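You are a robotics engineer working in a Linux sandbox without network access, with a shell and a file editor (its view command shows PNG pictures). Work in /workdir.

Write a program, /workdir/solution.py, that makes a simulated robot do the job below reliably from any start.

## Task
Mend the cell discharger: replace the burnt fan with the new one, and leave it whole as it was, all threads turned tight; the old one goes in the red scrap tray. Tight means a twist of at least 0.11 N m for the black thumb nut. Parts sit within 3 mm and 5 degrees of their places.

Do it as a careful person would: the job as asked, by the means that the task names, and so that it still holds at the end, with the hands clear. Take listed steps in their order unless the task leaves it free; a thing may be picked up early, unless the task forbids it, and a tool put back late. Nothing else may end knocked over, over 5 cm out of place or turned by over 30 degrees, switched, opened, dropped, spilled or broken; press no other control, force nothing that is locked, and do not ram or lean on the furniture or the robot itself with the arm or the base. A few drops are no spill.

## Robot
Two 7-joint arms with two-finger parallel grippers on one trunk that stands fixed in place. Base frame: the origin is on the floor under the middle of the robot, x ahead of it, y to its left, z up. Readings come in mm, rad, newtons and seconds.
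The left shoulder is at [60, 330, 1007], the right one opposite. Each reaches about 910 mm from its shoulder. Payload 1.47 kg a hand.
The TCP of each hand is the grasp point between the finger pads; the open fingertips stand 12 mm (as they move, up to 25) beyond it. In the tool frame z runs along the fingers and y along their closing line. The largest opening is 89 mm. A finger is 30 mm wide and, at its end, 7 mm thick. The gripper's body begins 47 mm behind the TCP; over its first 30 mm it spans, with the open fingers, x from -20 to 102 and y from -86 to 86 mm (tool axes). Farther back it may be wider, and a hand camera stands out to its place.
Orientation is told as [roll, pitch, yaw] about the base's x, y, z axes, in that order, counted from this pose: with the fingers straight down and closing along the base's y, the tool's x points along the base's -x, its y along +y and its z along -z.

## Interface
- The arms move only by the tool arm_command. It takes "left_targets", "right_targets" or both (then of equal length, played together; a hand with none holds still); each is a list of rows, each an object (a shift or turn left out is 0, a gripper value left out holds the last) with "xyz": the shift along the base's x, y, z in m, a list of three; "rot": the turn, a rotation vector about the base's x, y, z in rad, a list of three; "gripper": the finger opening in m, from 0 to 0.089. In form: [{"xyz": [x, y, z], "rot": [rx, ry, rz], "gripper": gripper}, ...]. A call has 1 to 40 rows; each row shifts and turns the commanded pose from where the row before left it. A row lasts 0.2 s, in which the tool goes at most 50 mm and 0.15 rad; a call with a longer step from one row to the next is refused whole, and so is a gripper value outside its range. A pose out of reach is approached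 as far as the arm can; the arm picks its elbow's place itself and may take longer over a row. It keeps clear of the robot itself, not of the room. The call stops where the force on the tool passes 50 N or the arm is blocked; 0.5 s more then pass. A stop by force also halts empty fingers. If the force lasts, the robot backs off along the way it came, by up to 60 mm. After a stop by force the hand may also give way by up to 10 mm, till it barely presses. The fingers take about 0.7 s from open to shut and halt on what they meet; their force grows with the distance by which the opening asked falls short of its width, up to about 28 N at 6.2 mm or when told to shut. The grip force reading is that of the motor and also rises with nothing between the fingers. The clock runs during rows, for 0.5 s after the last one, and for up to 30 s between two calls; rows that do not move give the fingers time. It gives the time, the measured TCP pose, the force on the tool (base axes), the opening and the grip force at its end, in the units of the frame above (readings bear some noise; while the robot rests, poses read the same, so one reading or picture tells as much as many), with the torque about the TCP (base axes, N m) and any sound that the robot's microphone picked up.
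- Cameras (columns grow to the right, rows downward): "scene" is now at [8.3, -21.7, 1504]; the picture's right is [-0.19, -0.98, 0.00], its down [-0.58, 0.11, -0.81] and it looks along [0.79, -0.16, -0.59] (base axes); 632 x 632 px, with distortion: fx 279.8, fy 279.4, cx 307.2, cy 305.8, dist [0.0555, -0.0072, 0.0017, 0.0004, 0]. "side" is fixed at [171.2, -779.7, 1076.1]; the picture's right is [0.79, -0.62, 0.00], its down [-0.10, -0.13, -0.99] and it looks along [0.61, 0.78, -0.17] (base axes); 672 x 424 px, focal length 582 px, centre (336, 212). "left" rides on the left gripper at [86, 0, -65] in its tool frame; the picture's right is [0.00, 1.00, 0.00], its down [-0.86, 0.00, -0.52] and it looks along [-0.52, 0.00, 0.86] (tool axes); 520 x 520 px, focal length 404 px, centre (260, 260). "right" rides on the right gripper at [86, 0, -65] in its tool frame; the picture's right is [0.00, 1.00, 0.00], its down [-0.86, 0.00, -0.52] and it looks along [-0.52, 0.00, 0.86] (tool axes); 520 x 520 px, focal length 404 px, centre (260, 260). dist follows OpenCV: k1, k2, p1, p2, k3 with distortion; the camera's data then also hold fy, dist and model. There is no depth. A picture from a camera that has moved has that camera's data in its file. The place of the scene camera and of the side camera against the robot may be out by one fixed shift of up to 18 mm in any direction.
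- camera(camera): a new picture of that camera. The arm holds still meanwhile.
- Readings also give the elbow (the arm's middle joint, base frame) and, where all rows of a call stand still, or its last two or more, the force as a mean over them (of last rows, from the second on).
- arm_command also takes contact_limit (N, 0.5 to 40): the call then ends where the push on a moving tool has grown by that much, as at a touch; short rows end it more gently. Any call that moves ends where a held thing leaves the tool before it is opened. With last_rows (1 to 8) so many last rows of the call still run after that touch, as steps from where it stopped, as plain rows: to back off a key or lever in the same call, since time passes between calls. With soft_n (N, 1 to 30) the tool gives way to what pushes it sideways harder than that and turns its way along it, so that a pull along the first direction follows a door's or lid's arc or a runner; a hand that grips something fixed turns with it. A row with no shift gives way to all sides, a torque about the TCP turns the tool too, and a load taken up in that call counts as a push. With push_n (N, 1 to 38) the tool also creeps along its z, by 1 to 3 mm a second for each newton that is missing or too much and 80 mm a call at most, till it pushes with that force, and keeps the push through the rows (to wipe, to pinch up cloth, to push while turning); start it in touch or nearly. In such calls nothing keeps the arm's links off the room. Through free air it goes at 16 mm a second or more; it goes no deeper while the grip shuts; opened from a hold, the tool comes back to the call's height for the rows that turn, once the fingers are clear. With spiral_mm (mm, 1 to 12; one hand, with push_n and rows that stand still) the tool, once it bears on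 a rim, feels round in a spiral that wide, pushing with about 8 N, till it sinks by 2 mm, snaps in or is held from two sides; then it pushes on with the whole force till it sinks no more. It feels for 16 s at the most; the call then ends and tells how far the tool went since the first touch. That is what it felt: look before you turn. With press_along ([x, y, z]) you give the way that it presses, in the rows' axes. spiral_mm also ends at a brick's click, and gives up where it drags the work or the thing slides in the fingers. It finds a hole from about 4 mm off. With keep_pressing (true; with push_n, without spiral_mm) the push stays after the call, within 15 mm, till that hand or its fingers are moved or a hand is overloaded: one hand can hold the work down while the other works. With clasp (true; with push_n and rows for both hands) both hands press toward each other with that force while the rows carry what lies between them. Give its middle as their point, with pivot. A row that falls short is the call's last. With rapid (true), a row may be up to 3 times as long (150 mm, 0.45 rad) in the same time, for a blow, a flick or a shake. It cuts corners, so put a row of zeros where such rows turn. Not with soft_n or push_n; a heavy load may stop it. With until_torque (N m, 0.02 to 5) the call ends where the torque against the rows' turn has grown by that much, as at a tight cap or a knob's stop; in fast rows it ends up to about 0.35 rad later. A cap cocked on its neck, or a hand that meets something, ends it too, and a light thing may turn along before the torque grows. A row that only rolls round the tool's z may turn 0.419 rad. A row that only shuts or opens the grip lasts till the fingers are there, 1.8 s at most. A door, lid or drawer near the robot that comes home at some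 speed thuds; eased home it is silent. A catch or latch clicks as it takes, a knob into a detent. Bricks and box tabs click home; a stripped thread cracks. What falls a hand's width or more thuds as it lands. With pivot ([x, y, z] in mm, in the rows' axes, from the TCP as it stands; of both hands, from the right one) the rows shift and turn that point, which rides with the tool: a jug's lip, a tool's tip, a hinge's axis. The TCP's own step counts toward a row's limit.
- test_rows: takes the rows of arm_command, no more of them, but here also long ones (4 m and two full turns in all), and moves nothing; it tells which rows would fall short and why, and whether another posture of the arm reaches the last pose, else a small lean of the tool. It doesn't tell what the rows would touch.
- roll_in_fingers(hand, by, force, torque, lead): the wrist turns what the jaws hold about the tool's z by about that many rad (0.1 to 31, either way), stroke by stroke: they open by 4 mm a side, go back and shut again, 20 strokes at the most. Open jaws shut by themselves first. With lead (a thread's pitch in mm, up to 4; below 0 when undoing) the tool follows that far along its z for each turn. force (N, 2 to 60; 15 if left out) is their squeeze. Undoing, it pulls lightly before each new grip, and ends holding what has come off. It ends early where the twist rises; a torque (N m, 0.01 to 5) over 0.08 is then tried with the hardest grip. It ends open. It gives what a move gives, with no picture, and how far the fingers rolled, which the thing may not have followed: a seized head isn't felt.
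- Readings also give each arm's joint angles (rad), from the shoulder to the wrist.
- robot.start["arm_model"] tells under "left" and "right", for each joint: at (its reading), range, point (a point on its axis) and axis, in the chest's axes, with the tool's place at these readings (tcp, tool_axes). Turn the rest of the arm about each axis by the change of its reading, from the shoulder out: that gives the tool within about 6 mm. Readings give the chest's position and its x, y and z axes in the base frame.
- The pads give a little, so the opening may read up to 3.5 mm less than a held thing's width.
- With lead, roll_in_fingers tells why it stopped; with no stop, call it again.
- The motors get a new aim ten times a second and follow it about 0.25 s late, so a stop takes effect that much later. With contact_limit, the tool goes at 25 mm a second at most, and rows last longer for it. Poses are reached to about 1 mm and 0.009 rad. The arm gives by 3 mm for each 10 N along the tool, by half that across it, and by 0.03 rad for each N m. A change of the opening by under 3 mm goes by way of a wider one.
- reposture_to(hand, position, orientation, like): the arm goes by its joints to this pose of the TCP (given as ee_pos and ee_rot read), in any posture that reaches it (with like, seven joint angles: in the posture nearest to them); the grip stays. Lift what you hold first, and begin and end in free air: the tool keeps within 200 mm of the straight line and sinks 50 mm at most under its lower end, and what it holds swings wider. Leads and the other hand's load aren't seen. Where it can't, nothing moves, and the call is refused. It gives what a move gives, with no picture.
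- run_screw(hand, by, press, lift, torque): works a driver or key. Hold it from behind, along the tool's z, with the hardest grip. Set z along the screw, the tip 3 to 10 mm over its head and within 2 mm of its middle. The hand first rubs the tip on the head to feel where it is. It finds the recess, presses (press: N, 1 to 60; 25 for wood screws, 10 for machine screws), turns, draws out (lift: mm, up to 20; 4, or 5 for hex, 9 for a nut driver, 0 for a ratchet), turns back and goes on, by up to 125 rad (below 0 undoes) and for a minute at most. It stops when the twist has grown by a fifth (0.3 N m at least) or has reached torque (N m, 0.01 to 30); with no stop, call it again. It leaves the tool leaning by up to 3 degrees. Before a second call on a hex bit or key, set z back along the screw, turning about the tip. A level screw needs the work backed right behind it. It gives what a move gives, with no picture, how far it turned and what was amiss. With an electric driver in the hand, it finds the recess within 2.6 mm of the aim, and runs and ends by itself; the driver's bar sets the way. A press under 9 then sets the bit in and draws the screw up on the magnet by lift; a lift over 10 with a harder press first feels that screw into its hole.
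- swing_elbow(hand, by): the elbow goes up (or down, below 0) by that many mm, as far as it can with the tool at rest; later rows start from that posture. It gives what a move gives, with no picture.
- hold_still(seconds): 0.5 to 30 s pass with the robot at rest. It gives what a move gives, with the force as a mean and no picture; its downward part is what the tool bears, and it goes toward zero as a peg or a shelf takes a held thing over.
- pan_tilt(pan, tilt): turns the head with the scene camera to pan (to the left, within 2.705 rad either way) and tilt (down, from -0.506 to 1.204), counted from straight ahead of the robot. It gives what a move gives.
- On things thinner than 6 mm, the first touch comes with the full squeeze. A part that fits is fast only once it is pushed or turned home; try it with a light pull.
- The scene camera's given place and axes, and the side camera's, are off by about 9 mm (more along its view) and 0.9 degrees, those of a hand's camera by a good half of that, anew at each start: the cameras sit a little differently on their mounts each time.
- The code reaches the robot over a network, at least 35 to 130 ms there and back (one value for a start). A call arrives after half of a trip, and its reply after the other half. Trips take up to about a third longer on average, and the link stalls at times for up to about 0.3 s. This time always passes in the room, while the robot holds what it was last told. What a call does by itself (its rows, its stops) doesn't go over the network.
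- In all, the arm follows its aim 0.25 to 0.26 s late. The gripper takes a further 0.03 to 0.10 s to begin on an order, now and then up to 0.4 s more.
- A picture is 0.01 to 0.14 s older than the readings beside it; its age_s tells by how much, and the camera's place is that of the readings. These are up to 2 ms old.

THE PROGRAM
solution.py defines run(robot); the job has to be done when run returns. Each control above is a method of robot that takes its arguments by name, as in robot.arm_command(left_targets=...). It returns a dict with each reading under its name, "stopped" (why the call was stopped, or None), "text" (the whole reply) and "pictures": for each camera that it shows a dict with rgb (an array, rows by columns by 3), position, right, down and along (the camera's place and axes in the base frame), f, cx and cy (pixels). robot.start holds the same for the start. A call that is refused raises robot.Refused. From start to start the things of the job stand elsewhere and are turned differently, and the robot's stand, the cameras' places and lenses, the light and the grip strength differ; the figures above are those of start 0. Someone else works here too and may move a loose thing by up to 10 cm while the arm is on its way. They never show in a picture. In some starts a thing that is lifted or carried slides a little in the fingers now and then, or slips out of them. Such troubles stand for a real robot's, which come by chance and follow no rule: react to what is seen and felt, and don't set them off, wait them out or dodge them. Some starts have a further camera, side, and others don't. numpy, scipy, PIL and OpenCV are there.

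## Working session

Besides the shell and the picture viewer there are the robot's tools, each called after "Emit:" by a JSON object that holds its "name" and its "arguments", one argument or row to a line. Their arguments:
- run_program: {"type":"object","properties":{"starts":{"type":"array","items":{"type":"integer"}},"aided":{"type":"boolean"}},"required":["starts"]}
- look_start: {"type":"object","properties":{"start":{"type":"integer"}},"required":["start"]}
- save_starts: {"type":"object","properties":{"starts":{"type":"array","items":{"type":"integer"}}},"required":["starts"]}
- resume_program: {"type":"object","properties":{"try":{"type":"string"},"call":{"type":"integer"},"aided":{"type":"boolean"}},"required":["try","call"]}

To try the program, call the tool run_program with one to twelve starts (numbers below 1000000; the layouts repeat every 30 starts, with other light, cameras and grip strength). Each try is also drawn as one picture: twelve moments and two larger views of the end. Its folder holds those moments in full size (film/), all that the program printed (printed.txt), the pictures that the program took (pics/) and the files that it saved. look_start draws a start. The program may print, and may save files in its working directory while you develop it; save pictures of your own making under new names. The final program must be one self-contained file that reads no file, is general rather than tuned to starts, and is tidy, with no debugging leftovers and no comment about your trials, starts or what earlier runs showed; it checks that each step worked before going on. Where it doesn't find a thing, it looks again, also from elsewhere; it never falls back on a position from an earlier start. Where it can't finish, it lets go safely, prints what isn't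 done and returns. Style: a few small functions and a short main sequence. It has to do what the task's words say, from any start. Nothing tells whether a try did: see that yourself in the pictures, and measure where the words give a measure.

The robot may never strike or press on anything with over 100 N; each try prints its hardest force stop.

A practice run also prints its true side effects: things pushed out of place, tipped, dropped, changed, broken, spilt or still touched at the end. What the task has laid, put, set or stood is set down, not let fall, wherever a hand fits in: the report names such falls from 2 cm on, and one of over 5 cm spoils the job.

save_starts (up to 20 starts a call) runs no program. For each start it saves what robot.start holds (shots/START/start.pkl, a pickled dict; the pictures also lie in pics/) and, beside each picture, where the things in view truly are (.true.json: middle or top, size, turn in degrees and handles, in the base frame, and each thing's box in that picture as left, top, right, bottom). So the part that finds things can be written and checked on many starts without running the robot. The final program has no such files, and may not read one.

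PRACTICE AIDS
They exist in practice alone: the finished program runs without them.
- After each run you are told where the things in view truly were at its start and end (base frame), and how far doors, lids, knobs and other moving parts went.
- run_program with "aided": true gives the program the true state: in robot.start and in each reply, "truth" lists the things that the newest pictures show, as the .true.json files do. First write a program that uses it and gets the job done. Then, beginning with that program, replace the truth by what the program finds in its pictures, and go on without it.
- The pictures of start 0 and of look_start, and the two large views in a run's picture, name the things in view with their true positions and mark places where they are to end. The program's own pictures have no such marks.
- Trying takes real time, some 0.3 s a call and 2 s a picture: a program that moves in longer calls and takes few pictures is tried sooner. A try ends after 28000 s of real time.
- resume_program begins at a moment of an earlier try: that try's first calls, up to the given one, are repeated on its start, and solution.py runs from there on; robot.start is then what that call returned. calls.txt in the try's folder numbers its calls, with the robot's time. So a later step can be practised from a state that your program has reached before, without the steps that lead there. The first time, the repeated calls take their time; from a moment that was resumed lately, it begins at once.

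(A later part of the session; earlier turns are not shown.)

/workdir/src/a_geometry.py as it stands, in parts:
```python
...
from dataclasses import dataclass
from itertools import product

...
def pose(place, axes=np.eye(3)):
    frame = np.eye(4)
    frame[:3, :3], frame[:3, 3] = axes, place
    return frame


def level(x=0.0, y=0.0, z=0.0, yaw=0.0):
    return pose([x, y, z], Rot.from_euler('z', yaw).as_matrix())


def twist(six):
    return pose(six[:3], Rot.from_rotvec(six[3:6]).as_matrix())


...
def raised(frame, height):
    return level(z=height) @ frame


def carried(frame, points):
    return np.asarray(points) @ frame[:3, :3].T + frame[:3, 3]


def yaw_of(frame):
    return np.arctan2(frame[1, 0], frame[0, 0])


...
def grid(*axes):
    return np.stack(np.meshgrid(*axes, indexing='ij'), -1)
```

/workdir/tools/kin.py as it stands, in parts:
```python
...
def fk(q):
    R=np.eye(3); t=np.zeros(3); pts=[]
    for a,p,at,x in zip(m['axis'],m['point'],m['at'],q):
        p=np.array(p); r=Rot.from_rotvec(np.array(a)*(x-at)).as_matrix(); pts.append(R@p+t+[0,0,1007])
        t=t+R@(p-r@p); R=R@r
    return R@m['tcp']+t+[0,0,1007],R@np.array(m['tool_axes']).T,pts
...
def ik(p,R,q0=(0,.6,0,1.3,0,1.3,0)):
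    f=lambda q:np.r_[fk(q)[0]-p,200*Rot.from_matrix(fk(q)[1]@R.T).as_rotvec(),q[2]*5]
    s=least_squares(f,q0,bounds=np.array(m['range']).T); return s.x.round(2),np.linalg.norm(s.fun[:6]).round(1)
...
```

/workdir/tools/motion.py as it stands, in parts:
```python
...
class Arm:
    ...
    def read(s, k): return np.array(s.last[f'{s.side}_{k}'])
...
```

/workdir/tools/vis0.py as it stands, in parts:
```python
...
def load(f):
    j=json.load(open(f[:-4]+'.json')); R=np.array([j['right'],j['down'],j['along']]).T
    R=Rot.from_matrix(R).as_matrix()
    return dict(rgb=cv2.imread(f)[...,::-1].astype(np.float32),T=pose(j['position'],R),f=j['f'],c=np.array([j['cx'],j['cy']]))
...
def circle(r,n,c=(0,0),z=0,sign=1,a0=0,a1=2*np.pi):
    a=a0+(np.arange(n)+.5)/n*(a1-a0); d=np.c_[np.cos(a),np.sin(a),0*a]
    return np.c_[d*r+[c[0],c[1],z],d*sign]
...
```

View /workdir/v/a.png

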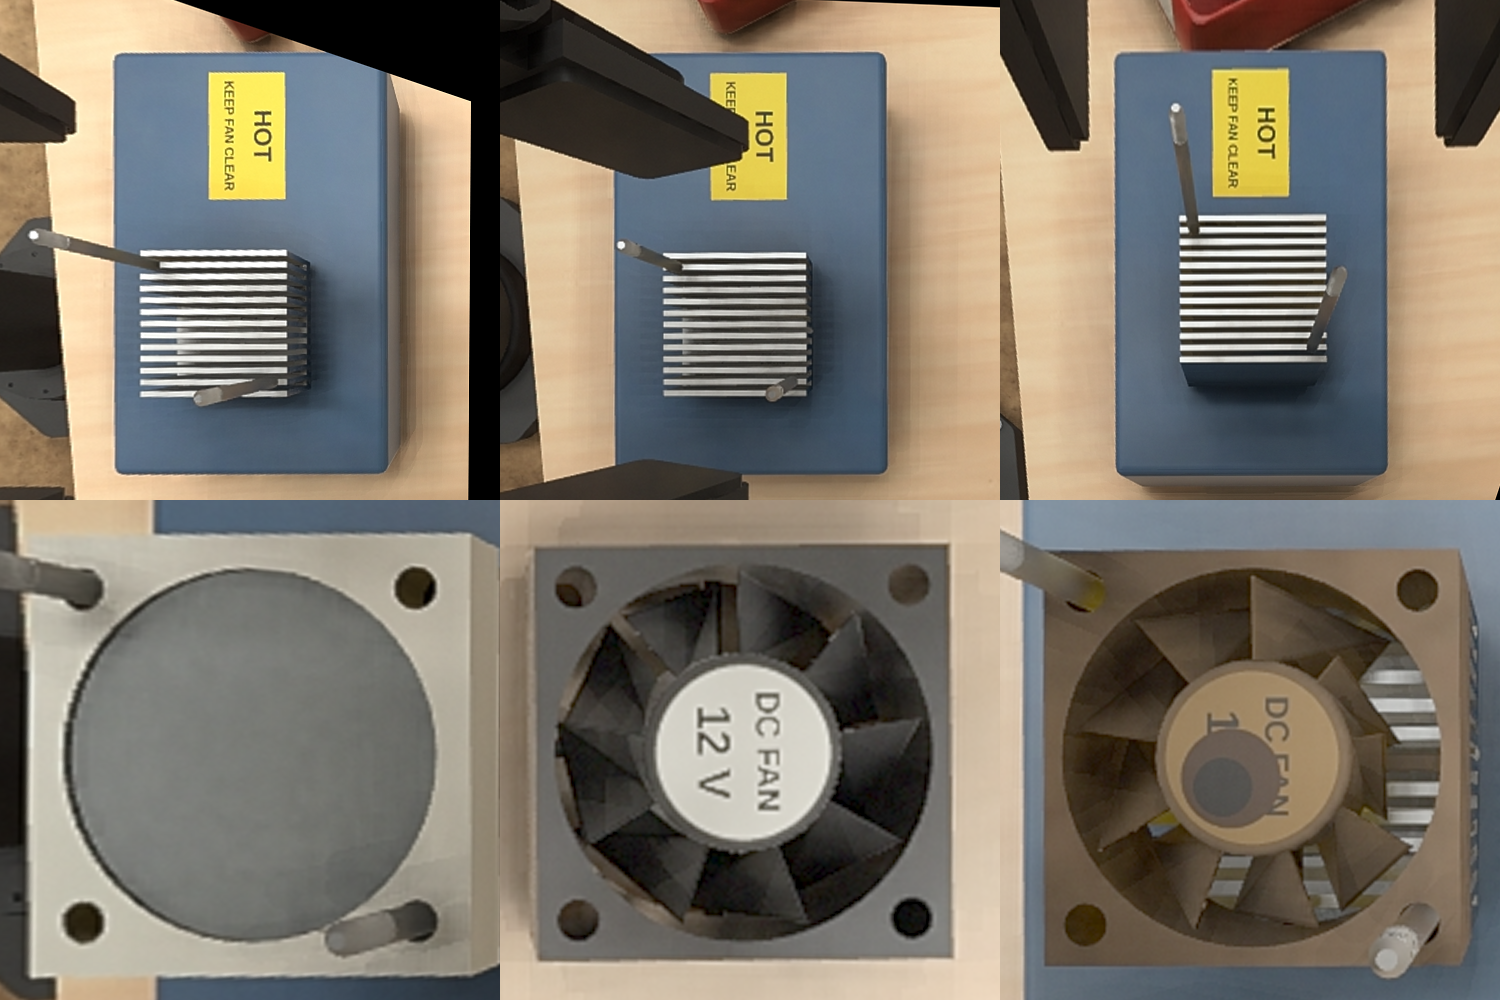

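```bash
cd /workdir && cat > src/b_parts.py <<'EOF'
# ---------------------------------------------------------------- the parts
# A part's frame lies in the middle of its top face. An edge is (x, y, z, nx, ny, wall): the part's
# tint falls along n, and a wall that faces the camera shows its lower end instead.

def ring(radius, sign=1, at=(0, 0), z=0.0, wall=0.0):
    angles = np.linspace(0, 2 * np.pi, 4 * int(4 + radius * 0.6), endpoint=False) + 0.1
    return [(at[0] + radius * c, at[1] + radius * s, z, sign * c, sign * s, wall)
            for c, s in zip(np.cos(angles), np.sin(angles))]


def outline(half_x, half_y, y=0.0, z=0.0, wall=0.0):
    steps = list(product((-1, 1), np.linspace(-0.9, 0.9, 16)))
    return ([(s * half_x, y + t * half_y, z, s, 0, wall) for s, t in steps]
            + [(t * half_x, y + s * half_y, z, 0, s, wall) for s, t in steps])


def holes(sign):
    return [edge for at in product((-20, 20), repeat=2) for edge in ring(2.6, sign, at)]


@dataclass(eq=False)
class Part:
    name: str
    width: float
    height: float
    tint: tuple        # mix of red, green and blue in which it shows best
    bands: list        # (outer radius, shade) from the middle outward
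    edges: list
    depth: float = 0   # how far the fingertips go below its top
    seat: tuple = ()   # its place in the device's frame, which is the seated guard's
    frame: np.ndarray = None  # where it was last known to be


YELLOW, BLUE, GREY, DARK = (0.5, 0.5, -1), (0, 0, 1), (0.33, 0.33, 0.33), (-0.33, -0.33, -0.33)
GRILLE = [(3.9, 1), (6.8, 0), (9.15, 1), (11.8, 0), (14.15, 1), (16.8, 0), (19.15, 1), (22.7, 0)]
STUDS = [(-20, 20), (20, -20)]
STUD_TOP, BOX_TOP, BENCH = 8.0, -62.0, -108.0
LABEL = Part('label', 50, 0, YELLOW, [], outline(15.5, 25.5, y=75.5, z=BOX_TOP))


def make_parts():
    grille = [edge for radius, shade in GRILLE for edge in ring(radius, 2 * shade - 1)
              if min(abs(edge[0]), abs(edge[1])) > 2]
    guard = Part('fan guard', 56, 8, YELLOW, GRILLE + [(27, 1)],
                 grille + holes(-1) + outline(28, 28, wall=8), 7.2, (0, 0, 0))
    screen = Part('dust filter', 53, 8, BLUE, [(22.3, 0), (26, 1)],
                  ring(22.3, -1) + holes(-1), 7.2, (0, 0, -8))
    burnt = Part('burnt fan', 50, 20, DARK, [(11, 0.7), (25, 1), (31, 0.5), (42, 0)],
                 outline(25, 25, wall=20), 18, (0, 0, -16))
    fan = Part('new fan', 50, 20, DARK, [(10.7, 0), (24, 1)],
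               outline(25, 25, wall=20) + ring(10.7, -1), 18, (0, 0, -16))
    nuts = [Part('thumb nut', 20, 14, DARK, [(10, 1), (14, 0.4), (22, 0)],
                 ring(10, wall=10) + ring(2.2), 11.5, (*stud, 14)) for stud in STUDS]
    return nuts, guard, screen, burnt, fan


EOF
cat > src/c_vision.py <<'EOF'
# ---------------------------------------------------------------- seeing

MOUNT = pose([86.3, 0, -64.8], Rot.from_euler('zy', [np.pi / 2, -0.5433]).as_matrix())
LYING = np.array([5, 5, 0, 0, 0, 0.1])   # how far a fit may shift and turn a part
LOOSE = np.array([5, 5, 5, 0.1, 0.1, 0.1])


class View:
    """A picture of the hand's camera; `skew` is how that camera sits off its nominal mount."""

    def __init__(self, picture, skew):
        axes = np.array([picture[name] for name in ('right', 'down', 'along')]).T
        self.told = pose(picture['position'], Rot.from_matrix(axes).as_matrix())
        self.camera, self.tool = self.told @ skew, self.told @ inv(MOUNT)
        self.rgb = np.asarray(picture['rgb'], np.float32)
        self.f, self.centre = picture['f'], np.array([picture['cx'], picture['cy']]) - 0.5

    def pixels(self, frame, points):
        rays = carried(inv(self.camera) @ frame, points)
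        return rays[..., :2] / np.maximum(rays[..., 2:], 1) * self.f + self.centre

    def shows(self, pixels):
        return (abs(pixels - self.centre) < self.centre - 4).all(-1)

    def plan(self, frame, half, step=1.0):
        """The picture laid flat on the frame's xy plane (rows along x), and each cell's pixel."""
        steps = np.arange(-half, half + step / 2, step)
        pixels = self.pixels(frame, grid(steps, steps, [0])[:, :, 0]).astype(np.float32)
        flat = cv2.remap(self.rgb, pixels, None, cv2.INTER_LINEAR, borderMode=cv2.BORDER_REPLICATE)
        return flat, pixels


def trace(view, part, frame, reach):
    """Finds each of the part's edges within `reach` mm of where the frame puts it."""
    edges = np.array(part.edges, float)
    points, normals = edges[:, :3], edges[:, 3:] * [1, 1, 0]
    tangents = np.cross([0, 0, 1], normals)
    eye = (inv(frame) @ view.camera)[:3, 3]
    points[:, 2] -= edges[:, 5] * (((eye - points) * normals).sum(1) > 0)
    pixel = norm(eye) / view.f
    steps = np.arange(-reach - 3 * pixel, reach + 3 * pixel, pixel / 4)
    samples = (points[:, None, None] + normals[:, None, None] * steps[:, None, None]
               + tangents[:, None, None] * np.array([[-0.4], [0], [0.4]]))
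    image = view.rgb @ np.float32(part.tint)
    shades = map_coordinates(image, view.pixels(frame, samples).T[::-1], order=1, mode='nearest')
    fall = -4 * gaussian_filter1d(shades.mean(0).T, 3, order=1)
    rows, peak = np.arange(len(edges)), (fall * np.exp(-0.5 * (steps / reach) ** 2)).argmax(1)
    around = np.clip(peak[:, None] + np.arange(-6, 7), 0, len(steps) - 1)
    mass = np.maximum(fall[rows[:, None], around] - 0.6 * fall[rows, peak][:, None], 1e-6)
    found = points + normals * ((mass * steps[around]).sum(1) / mass.sum(1))[:, None]
    pixels = view.pixels(frame, found)
    across = (view.pixels(frame, found + 0.1 * tangents) - pixels)[:, ::-1] * [1, -1]
    across /= norm(across, axis=1, keepdims=True) + 1e-9
    weight = np.clip((fall[rows, peak] - 1.5) / 8, 0, 1) * view.shows(pixels)
    return points, pixels, across, weight


def misses(view, frame, traced, scale):
    """Each edge's miss in the picture, in units of `scale` pixels, with strays capped."""
    points, pixels, across, weight = traced
    miss = ((view.pixels(frame, points) - pixels) * across).sum(1) / scale
    return weight * miss / np.hypot(1, miss)


def fit(view, part, guess, slack=LYING, reaches=(2, 1.2, 0.8)):
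    """The part's frame near the guess, and the share of its edges that the picture bears out."""
    change = np.zeros(6)
    for reach in reaches:
        traced = trace(view, part, guess @ twist(change * slack), reach)
        change = least_squares(
            lambda x: np.r_[misses(view, guess @ twist(x * slack), traced, reach), x], change).x
    frame = guess @ twist(change * slack)
    weight = traced[3]
    return frame, np.mean((weight > 0.3) & (abs(misses(view, frame, traced, 1)) < 0.65 * weight))


def blobs(view, part, around, radius):
    """Places on a level plane where the part's round pattern shows, the likeliest first."""
    outer, shades = np.array(part.bands).T
    size = int(outer[-1])
    distance = norm(grid(*[np.arange(-size, size + 1.0)] * 2), axis=-1)
    window = np.float32(distance <= size)
    pattern = np.float32(np.r_[shades, 0][np.searchsorted(outer, distance)])
    pattern = (pattern - pattern[window > 0].mean()) * window
    flat, pixels = view.plan(level(*around[:3, 3]), radius + size)
    flat = flat @ np.float32(part.tint)
    mean, power = (cv2.filter2D(flat ** n, -1, window / window.sum()) for n in (1, 2))
    score = cv2.filter2D(flat, -1, pattern) / np.sqrt(np.maximum(power - mean ** 2, 0) + 100)
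    score = (score * view.shows(pixels))[size:-size, size:-size] / norm(pattern) / norm(window)
    peaks = np.argwhere((score > 0.25) & (score == cv2.dilate(score, np.ones((15, 15)))))
    peaks = sorted(peaks, key=lambda peak: -score[tuple(peak)])[:6]
    return [(around[:3, 3] + [*(peak - radius), 0], score[tuple(peak)]) for peak in peaks]


def spot(view, part, around, radius):
    """The part lying level at the height of `around` within `radius` of it, or None."""
    out=[]
    for place, sc in blobs(view, part, around, radius):
        turns = [level(*place, yaw_of(around) + turn) for turn in np.arange(-0.75, 0.8, 0.075)]
        frame = max(turns, key=lambda turned: trace(view, part, turned, 0.7)[3].sum())
        frame, share = fit(view, part, frame)
        out.append((frame,share,sc))
    return out


EOF
cat > tools/t.py <<'EOF'
import json,glob,pickle,time,sys,os
for f in sorted(glob.glob('/workdir/src/[a-c]_*.py')): exec(open(f).read())
np.set_printoptions(precision=2,suppress=True,linewidth=200)
def pic(f):
    j=json.load(open(f[:-4]+'.json')); j['rgb']=cv2.imread(f)[...,::-1]; return j
def show(T): return np.r_[T[:3,3],Rot.from_matrix(T[:3,:3]).as_euler('xyz',degrees=True)]
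nuts,guard,screen,burnt,fan=make_parts()
def draw(v,part,T,sc=2):
    im=cv2.resize(v.rgb[...,::-1].astype('uint8'),None,fx=sc,fy=sc,interpolation=cv2.INTER_CUBIC)
    p,q,a,w=trace(v,part,T,.8)
    for u,k in zip(v.pixels(T,p),w): cv2.circle(im,tuple(int(x) for x in (u+.5)*sc),1,(0,255,0) if k>.3 else (0,0,255),-1)
    return im
EOF
cat > tools/t1.py <<'EOF'
exec(open('tools/t.py').read())
print(MOUNT)
X,G=pickle.load(open('v/cal0.pkl','rb'))
V=lambda n,r='011_start0':View(pic(f'runs/{r}/pics/{n:03d}_right.png'),X)
for name,part,at,ns in (('guard',guard,(676,-82,848),(163,168,171)),('guard',guard,(690,-250,748),(181,183,195,203,228,236)),('filter',screen,(676,-82,840),(185,188,190)),('filter',screen,(688,-349,748),(201,203,228)),('burnt',burnt,(695,126,764),(224,226)),('fan',fan,(793,-269,760),(236,239)),('nut',nuts[0],(600,-260,754),(181,183,203,228))):
    for n in ns:
        v=V(n); t=time.time(); o=spot(v,part,level(*at),120); t=time.time()-t
        o.sort(key=lambda c:-c[1]*c[2])
        print(name,n,'%.1fs'%t,*['%s s%.2f n%.2f |'%(show(c[0])[[0,1,5]],c[1],c[2]) for c in o[:3]], 'LOOSE',show(fit(v,part,o[0][0],LOOSE)[0]) if o else '')
for n in (163,173,185,193,205,207,217,228,230,232,234):
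    T,s=fit(V(n),LABEL,G); T2,s2=fit(V(n),LABEL,G,LOOSE); print(n,show(inv(G)@T),s,show(inv(G)@T2@level(0,75.5,BOX_TOP)))
EOF
python tools/t1.py
```

```text
[[  0.    -0.86  -0.52  86.3 ]
 [  1.     0.     0.     0.  ]
 [  0.    -0.52   0.86 -64.8 ]
 [  0.     0.     0.     1.  ]]
guard 163 0.4s [676.39 -82.66  -4.55] s0.98 n0.73 | LOOSE [676.23 -82.65 847.77   0.17   0.21  -4.6 ]
guard 168 0.4s [676.22 -82.59  -4.54] s0.97 n0.68 | LOOSE [676.1  -82.58 847.88   0.14   0.18  -4.58]
guard 171 0.5s [675.9  -82.19  -4.42] s0.93 n0.65 | LOOSE [675.78 -82.18 847.88   0.17   0.11  -4.5 ]
guard 181 0.4s [ 691.   -249.68   -4.44] s1.00 n0.79 | LOOSE [ 690.89 -249.68  747.85    0.09    0.08   -4.45]
guard 183 0.4s [ 690.85 -249.54   -4.41] s0.96 n0.77 | LOOSE [ 690.63 -249.51  747.4     0.08    0.3    -4.41]
guard 195 0.4s [ 690.47 -249.4    -4.29] s0.95 n0.73 | LOOSE [ 690.08 -248.87  747.04    0.4     0.35   -4.4 ]
guard 203 0.7s [ 690.45 -249.64   -4.39] s0.96 n0.74 | [ 687.62 -348.81  -18.48] s0.09 n0.28 | LOOSE [ 689.99 -249.01  746.77    0.52    0.32   -4.45]
guard 228 0.3s [ 691.34 -250.11   -4.41] s1.00 n0.74 | LOOSE [ 691.35 -250.54  747.62    0.01   -0.03   -4.4 ]
guard 236 0.4s [ 690.35 -249.79   -4.41] s0.97 n0.77 | LOOSE [ 690.34 -249.79  747.96    0.12    0.16   -4.43]
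filter 185 1.3s [676.25 -82.73  -4.52] s0.95 n0.73 | [703.43 -36.73  33.48] s0.19 n0.41 | [630.3  -75.84   8.73] s0.12 n0.47 | LOOSE [676.58 -82.79 840.49   0.03   0.02  -4.5 ]
filter 188 1.5s [676.1  -82.84  -4.54] s0.91 n0.63 | [627.72 -76.92  -5.56] s0.16 n0.46 | [ 656.49 -129.63  -41.02] s0.16 n0.37 | LOOSE [676.51 -82.94 840.38   0.05   0.06  -4.48]
filter 190 1.5s [676.12 -82.15  -4.53] s0.94 n0.48 | [627.53 -76.84  -4.98] s0.15 n0.46 | [ 608.31 -136.22   44.59] s0.16 n0.39 | LOOSE [676.46 -82.22 840.32   0.1    0.04  -4.55]
filter 201 1.5s [ 688.12 -348.79   -4.51] s1.00 n0.80 | [ 600.36 -333.7    33.21] s0.10 n0.48 | [ 616.22 -261.3   -25.66] s0.09 n0.44 | LOOSE [ 688.44 -348.84  748.46    0.09    0.01   -4.54]
filter 203 1.1s [ 687.93 -348.79   -4.54] s1.00 n0.87 | [ 683.61 -241.26   40.86] s0.20 n0.37 | [ 701.54 -268.69    8.43] s0.16 n0.35 | LOOSE [ 688.35 -348.86  749.15    0.24    0.05   -4.57]
filter 228 1.1s [ 688.72 -349.61   -4.63] s1.00 n0.84 | [ 700.85 -257.07   19.74] s0.41 n0.38 | [ 684.81 -229.96   41.71] s0.28 n0.39 | LOOSE [ 688.72 -347.89  749.11   -0.02    0.05   -4.69]
burnt 224 0.5s [753.08 119.25  22.61] s0.44 n0.47 | [728.82 177.45  22.6 ] s0.44 n0.44 | [683.99 158.77  22.62] s0.25 n0.36 | LOOSE [754.25 118.92 762.1   -0.89   0.95  22.2 ]
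burnt 226 0.7s [697.25 123.11  31.89] s0.52 n0.51 | [677.63  91.56  22.73] s0.56 n0.42 | [728.31 176.42  22.61] s0.44 n0.44 | LOOSE [699.05 124.11 763.3   -0.42  -1.31  31.81]
fan 236 1.0s [ 793.43 -268.87  -14.48] s0.96 n0.93 | [ 885.48 -314.9    -1.29] s0.31 n0.51 | [ 887.77 -359.3    -8.48] s0.17 n0.39 | LOOSE [ 793.4  -268.84  759.59   -0.01    0.15  -14.48]
fan 239 1.0s [ 793.9  -268.98  -14.54] s0.85 n0.93 | [ 886.53 -323.69    0.15] s0.24 n0.54 | [ 744.73 -341.15    3.83] s0.24 n0.35 | LOOSE [ 793.5  -268.79  757.83    0.39    2.78  -14.55]
nut 181 0.8s [ 611.19 -260.35   -8.6 ] s0.20 n0.69 | [ 674.3  -190.12   34.38] s0.10 n0.55 | [ 665.17 -299.08  -34.37] s0.08 n0.53 | LOOSE [ 613.17 -260.46  755.29   -1.12   -0.53   -8.71]
nut 183 0.7s [ 599.71 -259.9   -12.52] s0.87 n0.86 | [ 601.42 -330.59    3.59] s0.87 n0.85 | [ 565.47 -342.09    8.59] s0.30 n0.51 | LOOSE [ 595.99 -259.84  749.82    0.17   -2.31  -12.53]
nut 203 0.7s [ 605.82 -264.03   -8.6 ] s0.42 n0.81 | [ 606.19 -331.76  -12.9 ] s0.37 n0.85 | [ 580.53 -225.47   25.78] s0.28 n0.54 | LOOSE [ 603.47 -266.5   753.33    3.74   -1.74   -8.7 ]
nut 228 0.6s [ 603.18 -324.91    8.6 ] s0.38 n0.72 | [ 601.55 -256.3   -34.38] s0.33 n0.79 | [ 564.79 -194.08  -17.19] s0.32 n0.48 | LOOSE [ 603.02 -326.7   755.98   -3.28    2.52    8.19]
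163 [-0.64 -0.1   0.    0.    0.    0.25] 0.828125 [ -1.99  76.4  -64.6    0.52  -0.82  -0.08]
173 [-0.93 -0.32  0.    0.    0.    0.15] 0.90625 [ -2.2   76.25 -64.57   0.56  -0.75  -0.11]
185 [-0.68 -0.14  0.    0.    0.    0.33] 0.78125 [ -2.23  76.43 -64.82   0.57  -0.72   0.03]
193 [-0.95 -0.31  0.    0.    0.    0.31] 0.890625 [ -2.23  76.12 -64.08   0.42  -0.83  -0.07]
205 [-0.99 -0.13  0.    0.    0.    0.24] 0.734375 [ -2.44  76.51 -64.9    0.57  -0.68  -0.08]
207 [-0.34 -0.16  0.    0.    0.    0.35] 0.546875 [ -1.32  76.64 -65.99   0.79  -0.58   0.14]
217 [-0.71 -0.77 -0.    0.    0.    0.1 ] 0.515625 [ -1.23  77.03 -66.33  -0.63  -0.34   0.15]
228 [ 0.44 -0.81  0.    0.    0.    0.16] 0.421875 [ -0.21  74.   -66.6   -1.68  -0.09   0.22]
230 [ 0.46  0.64 -0.    0.    0.    0.28] 1.0 [  0.16  78.83 -65.18   0.48   0.04   0.19]
232 [-0.86 -0.   -0.    0.    0.    0.22] 0.9375 [ -2.14  76.49 -64.53   0.37  -0.84  -0.02]
234 [-0.5  -0.42  0.    0.    0.    0.26] 0.703125 [ -1.31  76.57 -65.66   0.7   -0.61   0.1 ]
```

```bash
cd /workdir && python - <<'EOF'
import re
p='src/c_vision.py'; s=open(p).read()
s=s.replace("""        self.f, self.centre = picture['f'], np.array([picture['cx'], picture['cy']]) - 0.5
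""","""        self.f, self.centre = picture['f'], np.array([picture['cx'], picture['cy']]) - 0.5
        self.tinted = cache(lambda tint: self.rgb @ np.float32(tint))
""")
s=s.replace("""    image = view.rgb @ np.float32(part.tint)
    shades = map_coordinates(image, view.pixels(frame, samples).T[::-1], order=1, mode='nearest')
""","""    shades = map_coordinates(view.tinted(part.tint), view.pixels(frame, samples).T[::-1],
                             order=1, mode='nearest')
""")
s=s.replace("flat, pixels = view.plan(level(*around[:3, 3]), radius + size)","flat, pixels = view.plan(raised(level(*around[:3, 3]), -part.sunk), radius + size)")
s=s.replace("reaches=(2, 1.2, 0.8)","reaches=(2, 1.2, 0.8)")
open(p,'w').write(s)
p='src/a_geometry.py'; s=open(p).read()
s=s.replace("from itertools","from functools import cache\nfrom itertools"); open(p,'w').write(s)
p='src/b_parts.py'; s=open(p).read()
s=s.replace("    frame: np.ndarray","    sunk: float = 0    # how far below its top the bands are centred in a slanted view\n    frame: np.ndarray")
s=s.replace("""DARK, [(11, 0.7), (25, 1), (31, 0.5), (42, 0)],
                 outline(25, 25, wall=20), 18""","""(-1, 0, 0), [(10.7, 0.5), (23, 1), (26, 0.8), (32, 0.5), (40, 0)],
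                 outline(25, 25, wall=20) + ring(10.7, -1) + ring(22.8) + holes(1), 18""")
s=s.replace("(*stud, 14))","(*stud, 14), 5)")
open(p,'w').write(s)
EOF
cat > tools/t2.py <<'EOF'
exec(open('tools/t.py').read())
X,G=pickle.load(open('v/cal0.pkl','rb'))
V=lambda n,r='011_start0':View(pic(f'runs/{r}/pics/{n:03d}_right.png'),X)
ims=[]
for name,part,at,ns in (('burnt',burnt,(676,-82,832),(205,207,212)),('burnt',burnt,(695,126,764),(224,226)),('nut',nuts[0],(600,-260,754),(181,183,201,203,228))):
    for n in ns:
        v=V(n); t=time.time(); o=spot(v,part,level(*at),120); t=time.time()-t
        o.sort(key=lambda c:-c[1]*c[2])
        print(name,n,'%.1fs'%t,*['%s s%.2f n%.2f |'%(show(c[0])[[0,1,5]],c[1],c[2]) for c in o[:3]])
        if n in (205,226,181,183,201): 
            im=draw(v,part,o[0][0],3); c=((v.pixels(o[0][0],[0,0,-5])+.5)*3).astype(int); ims.append(cv2.getRectSubPix(im,(400,400),tuple(map(float,c))))
cv2.imwrite('v/a.png',np.hstack(ims))
# label geometry
vs=[View(pic(f),X) for f in sorted(glob.glob('runs/005_start0/pics/*_right.png'))[1:16]]
for it in range(2):
    tr=[trace(v,LABEL,G,1.5) for v in vs]
    def res(x):
        o=[]
        for v,(p,q,a,w) in zip(vs,tr):
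            P=(p-[0,y0,z0])*[x[3]/hx,x[4]/hy,0]+x[:3]; o.append(misses(v,G,(P,q,a,w),.7))
        return np.concatenate(o)
    if it==0: hx,hy,y0,z0=15.5,25.5,75.5,-62
    x=least_squares(res,[0,y0,z0,hx,hy]).x; print(x)
    y0,z0,hx,hy=x[1:]; LABEL.edges=outline(hx,hy,y0,z0)
for v in vs: T,s=fit(v,LABEL,G); print(show(inv(G)@T)[[0,1,5]],round(s,2),end=' ')
EOF
python tools/t2.py
```

```text
burnt 205 1.9s [676.   -82.71  -4.49] s0.74 n0.39 | [ 714.78 -104.19   -3.73] s0.08 n0.52 | [555.08 -70.4   -7.28] s0.09 n0.45 |
burnt 207 1.5s [676.33 -82.65  -4.51] s0.68 n0.39 | [ 701.38 -104.37  -21.47] s0.12 n0.49 | [707.87 -73.15 -34.93] s0.09 n0.36 |
burnt 212 2.1s [676.41 -83.04  -4.55] s0.58 n0.38 | [ 698.51 -104.87    0.19] s0.09 n0.44 | [ 671.74 -110.9    -4.65] s0.10 n0.38 |
burnt 224 1.7s [695.31 125.95  31.79] s0.67 n0.35 | [681.77 156.98  15.27] s0.14 n0.33 | [729.87 177.91  19.83] s0.12 n0.39 |
burnt 226 1.3s [695.2  126.14  31.74] s0.83 n0.66 | [677.69  91.64  22.66] s0.33 n0.39 | [733.54 178.74  22.97] s0.19 n0.37 |
nut 181 0.7s [ 606.63 -260.11   12.88] s0.33 n0.69 | [ 669.25 -186.09   -8.59] s0.28 n0.56 | [ 660.4  -300.8   -25.79] s0.17 n0.54 |
nut 183 0.6s [ 599.54 -259.85   50.66] s1.00 n0.84 | [ 601.32 -330.6   -27.68] s1.00 n0.84 | [ 565.54 -337.37  -17.18] s0.27 n0.51 |
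nut 201 0.6s [ 608.33 -332.07   -0.01] s0.27 n0.69 | [ 670.47 -290.14   -8.6 ] s0.17 n0.51 | [ 693.69 -338.24  -38.65] s0.15 n0.40 |
nut 203 0.7s [ 600.99 -330.77   -0.32] s1.00 n0.83 | [ 599.1  -259.91  -11.34] s1.00 n0.80 | [ 580.45 -225.6    42.97] s0.22 n0.55 |
nut 228 0.6s [ 599.97 -260.49  -32.79] s1.00 n0.77 | [ 601.74 -331.2    -4.5 ] s1.00 n0.71 | [ 564.78 -194.11  -17.2 ] s0.32 n0.48 |
[  0.1   74.76 -60.71  15.05  25.01]
[  0.12  74.74 -60.66  15.04  25.  ]
[0.4  0.03 0.1 ] 1.0 [0.29 0.05 0.12] 1.0 [ 0.5  -0.09  0.17] 1.0 [ 0.46 -0.13  0.11] 1.0 [0.43 0.1  0.11] 0.61 [0.37 0.11 0.21] 1.0 [ 0.14 -0.12  0.1 ] 1.0 [0.14 0.13 0.08] 0.94 [ 0.34 -0.12  0.13] 0.64 [0.29 0.13 0.12] 1.0 [ 0.27 -0.15  0.12] 0.42 [-0.11 -0.03  0.09] 1.0 [ 0.03 -0.03 -0.03] 0.62 [ 0.19 -0.    0.03] 0.94 [0.24 0.22 0.17] 1.0 
```

View /workdir/v/a.png

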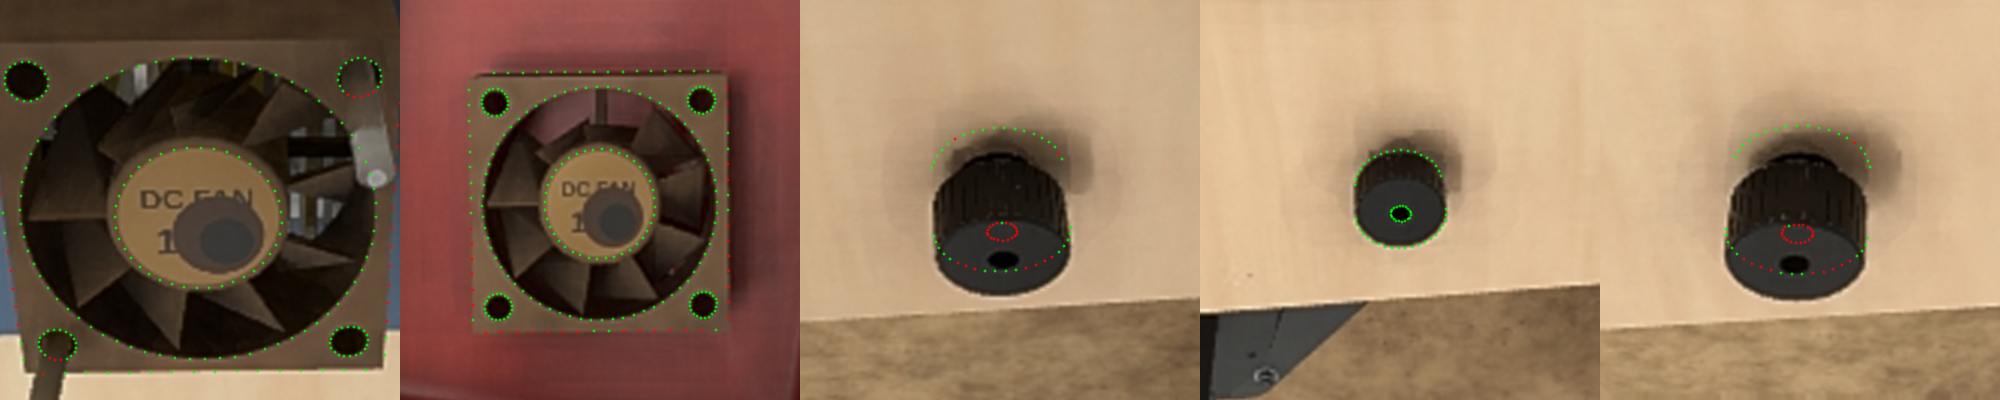

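```bash
cd /workdir && grep -h -o "right hand out of reach[^']*" runs/009_start0/log.txt | head -2; grep -h -o "stopped in row 11[^\"]*" runs/011_start0/log.txt | head -1; cat > tools/t3.py <<'EOF'
import sys; sys.path.insert(0,'tools')
from kin import *
np.set_printoptions(precision=2,suppress=True,linewidth=200)
p,R,pts=fk(np.zeros(7)); print(p,np.array(pts),np.array(m['range']))
def att(h,l): return Rot.from_euler('xyz',[np.pi,-l,h]).as_matrix()
for z in (760,890,930):
  for h,l in ((0,0),(1.5,0),(3,0),(0,.5),(1,.5),(0,.9)):
    lo,hi=500,1000
    for _ in range(9):
        x=(lo+hi)/2; q,e=ik(np.array([60+x,-330,z]),att(h,l),(0,.8,0,.9,0,1.3,-h))
        if e<.3: lo=x; qq=q
        else: hi=x
    P=np.array([lo,0,z-1007]); print(z,h,l,round(lo),qq,[round(np.linalg.norm(P-L*att(h,l)[:,2])) for L in (170,190,210,230)])
EOF
python tools/t3.py
```

```text
right hand out of reach, approached as far as the arm can: row 5 (row 5: joint 7 at its end (1 is at the shoulder); short by 3.0 mm and 0.07 rad)
right hand out of reach, approached as far as the arm can: row 3 (row 3: joint 7 at its end (1 is at the shoulder); short by 25.0 mm and 0.0 rad)
stopped in row 11 (right hand): the force on the tool changed by as much as was asked; the commanded pose now lies on the row's line, as far along as 
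[ -40.88 -330.03 1889.3 ] [[  60.   -330.   1007.  ]
 [  60.   -330.   1007.  ]
 [  60.   -330.01 1300.05]
 [ 112.57 -329.95 1300.02]
 [  35.08 -330.02 1642.5 ]
 [  35.08 -330.02 1642.5 ]
 [ -40.89 -330.   1739.5 ]] [[-3.05  3.05]
 [-2.02  2.06]
 [-3.05  3.05]
 [-0.05  3.16]
 [-3.05  3.05]
 [-1.66  3.11]
 [-3.05  3.05]]
760 0 0 725 [-0.    1.37 -0.    0.45 -0.    1.33  0.  ] [729, 727, 726, 725]
760 1.5 0 725 [-0.    1.37 -0.    0.45 -0.    1.32 -1.5 ] [729, 727, 726, 725]
760 3 0 725 [-0.    1.37 -0.    0.45 -0.    1.32 -3.  ] [729, 727, 726, 725]
760 0 0.5 830 [-0.    1.46 -0.    0.46 -0.    0.72 -0.  ] [755, 743, 732, 721]
760 1 0.5 778 [-0.12  1.44  0.    0.42  0.5   1.1  -1.31] [744, 738, 732, 726]
760 0 0.9 871 [-0.    1.63 -0.    0.4   0.    0.21 -0.  ] [751, 734, 716, 699]
890 0 0 712 [-0.    1.19 -0.    0.4  -0.    1.55  0.  ] [714, 716, 718, 721]
890 1.5 0 712 [-0.    1.19 -0.    0.4  -0.    1.55 -1.5 ] [714, 716, 718, 721]
890 3 0 712 [-0.    1.19 -0.    0.4  -0.    1.55 -3.  ] [714, 716, 718, 721]
890 0 0.5 831 [-0.    1.3  -0.    0.4  -0.    0.94 -0.  ] [750, 742, 733, 726]
890 1 0.5 774 [-0.13  1.26  0.    0.39  0.47  1.29 -1.21] [734, 731, 728, 726]
890 0 0.9 889 [-0.    1.4  -0.    0.46 -0.    0.38 -0.  ] [756, 740, 724, 709]
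930 0 0 702 [-0.    1.12 -0.    0.42 -0.    1.6   0.  ] [708, 711, 715, 719]
930 1.5 0 702 [-0.    1.11 -0.    0.43 -0.    1.6  -1.5 ] [708, 711, 715, 719]
930 3 0 702 [-0.    1.12 -0.    0.42 -0.    1.6  -3.  ] [708, 711, 715, 719]
930 0 0.5 825 [-0.    1.2  -0.    0.47 -0.    0.98  0.  ] [747, 740, 732, 726]
930 1 0.5 768 [-0.13  1.17  0.    0.44  0.46  1.32 -1.2 ] [730, 728, 726, 725]
930 0 0.9 889 [-0.    1.33  0.    0.48 -0.    0.44 -0.  ] [756, 741, 726, 712]
```

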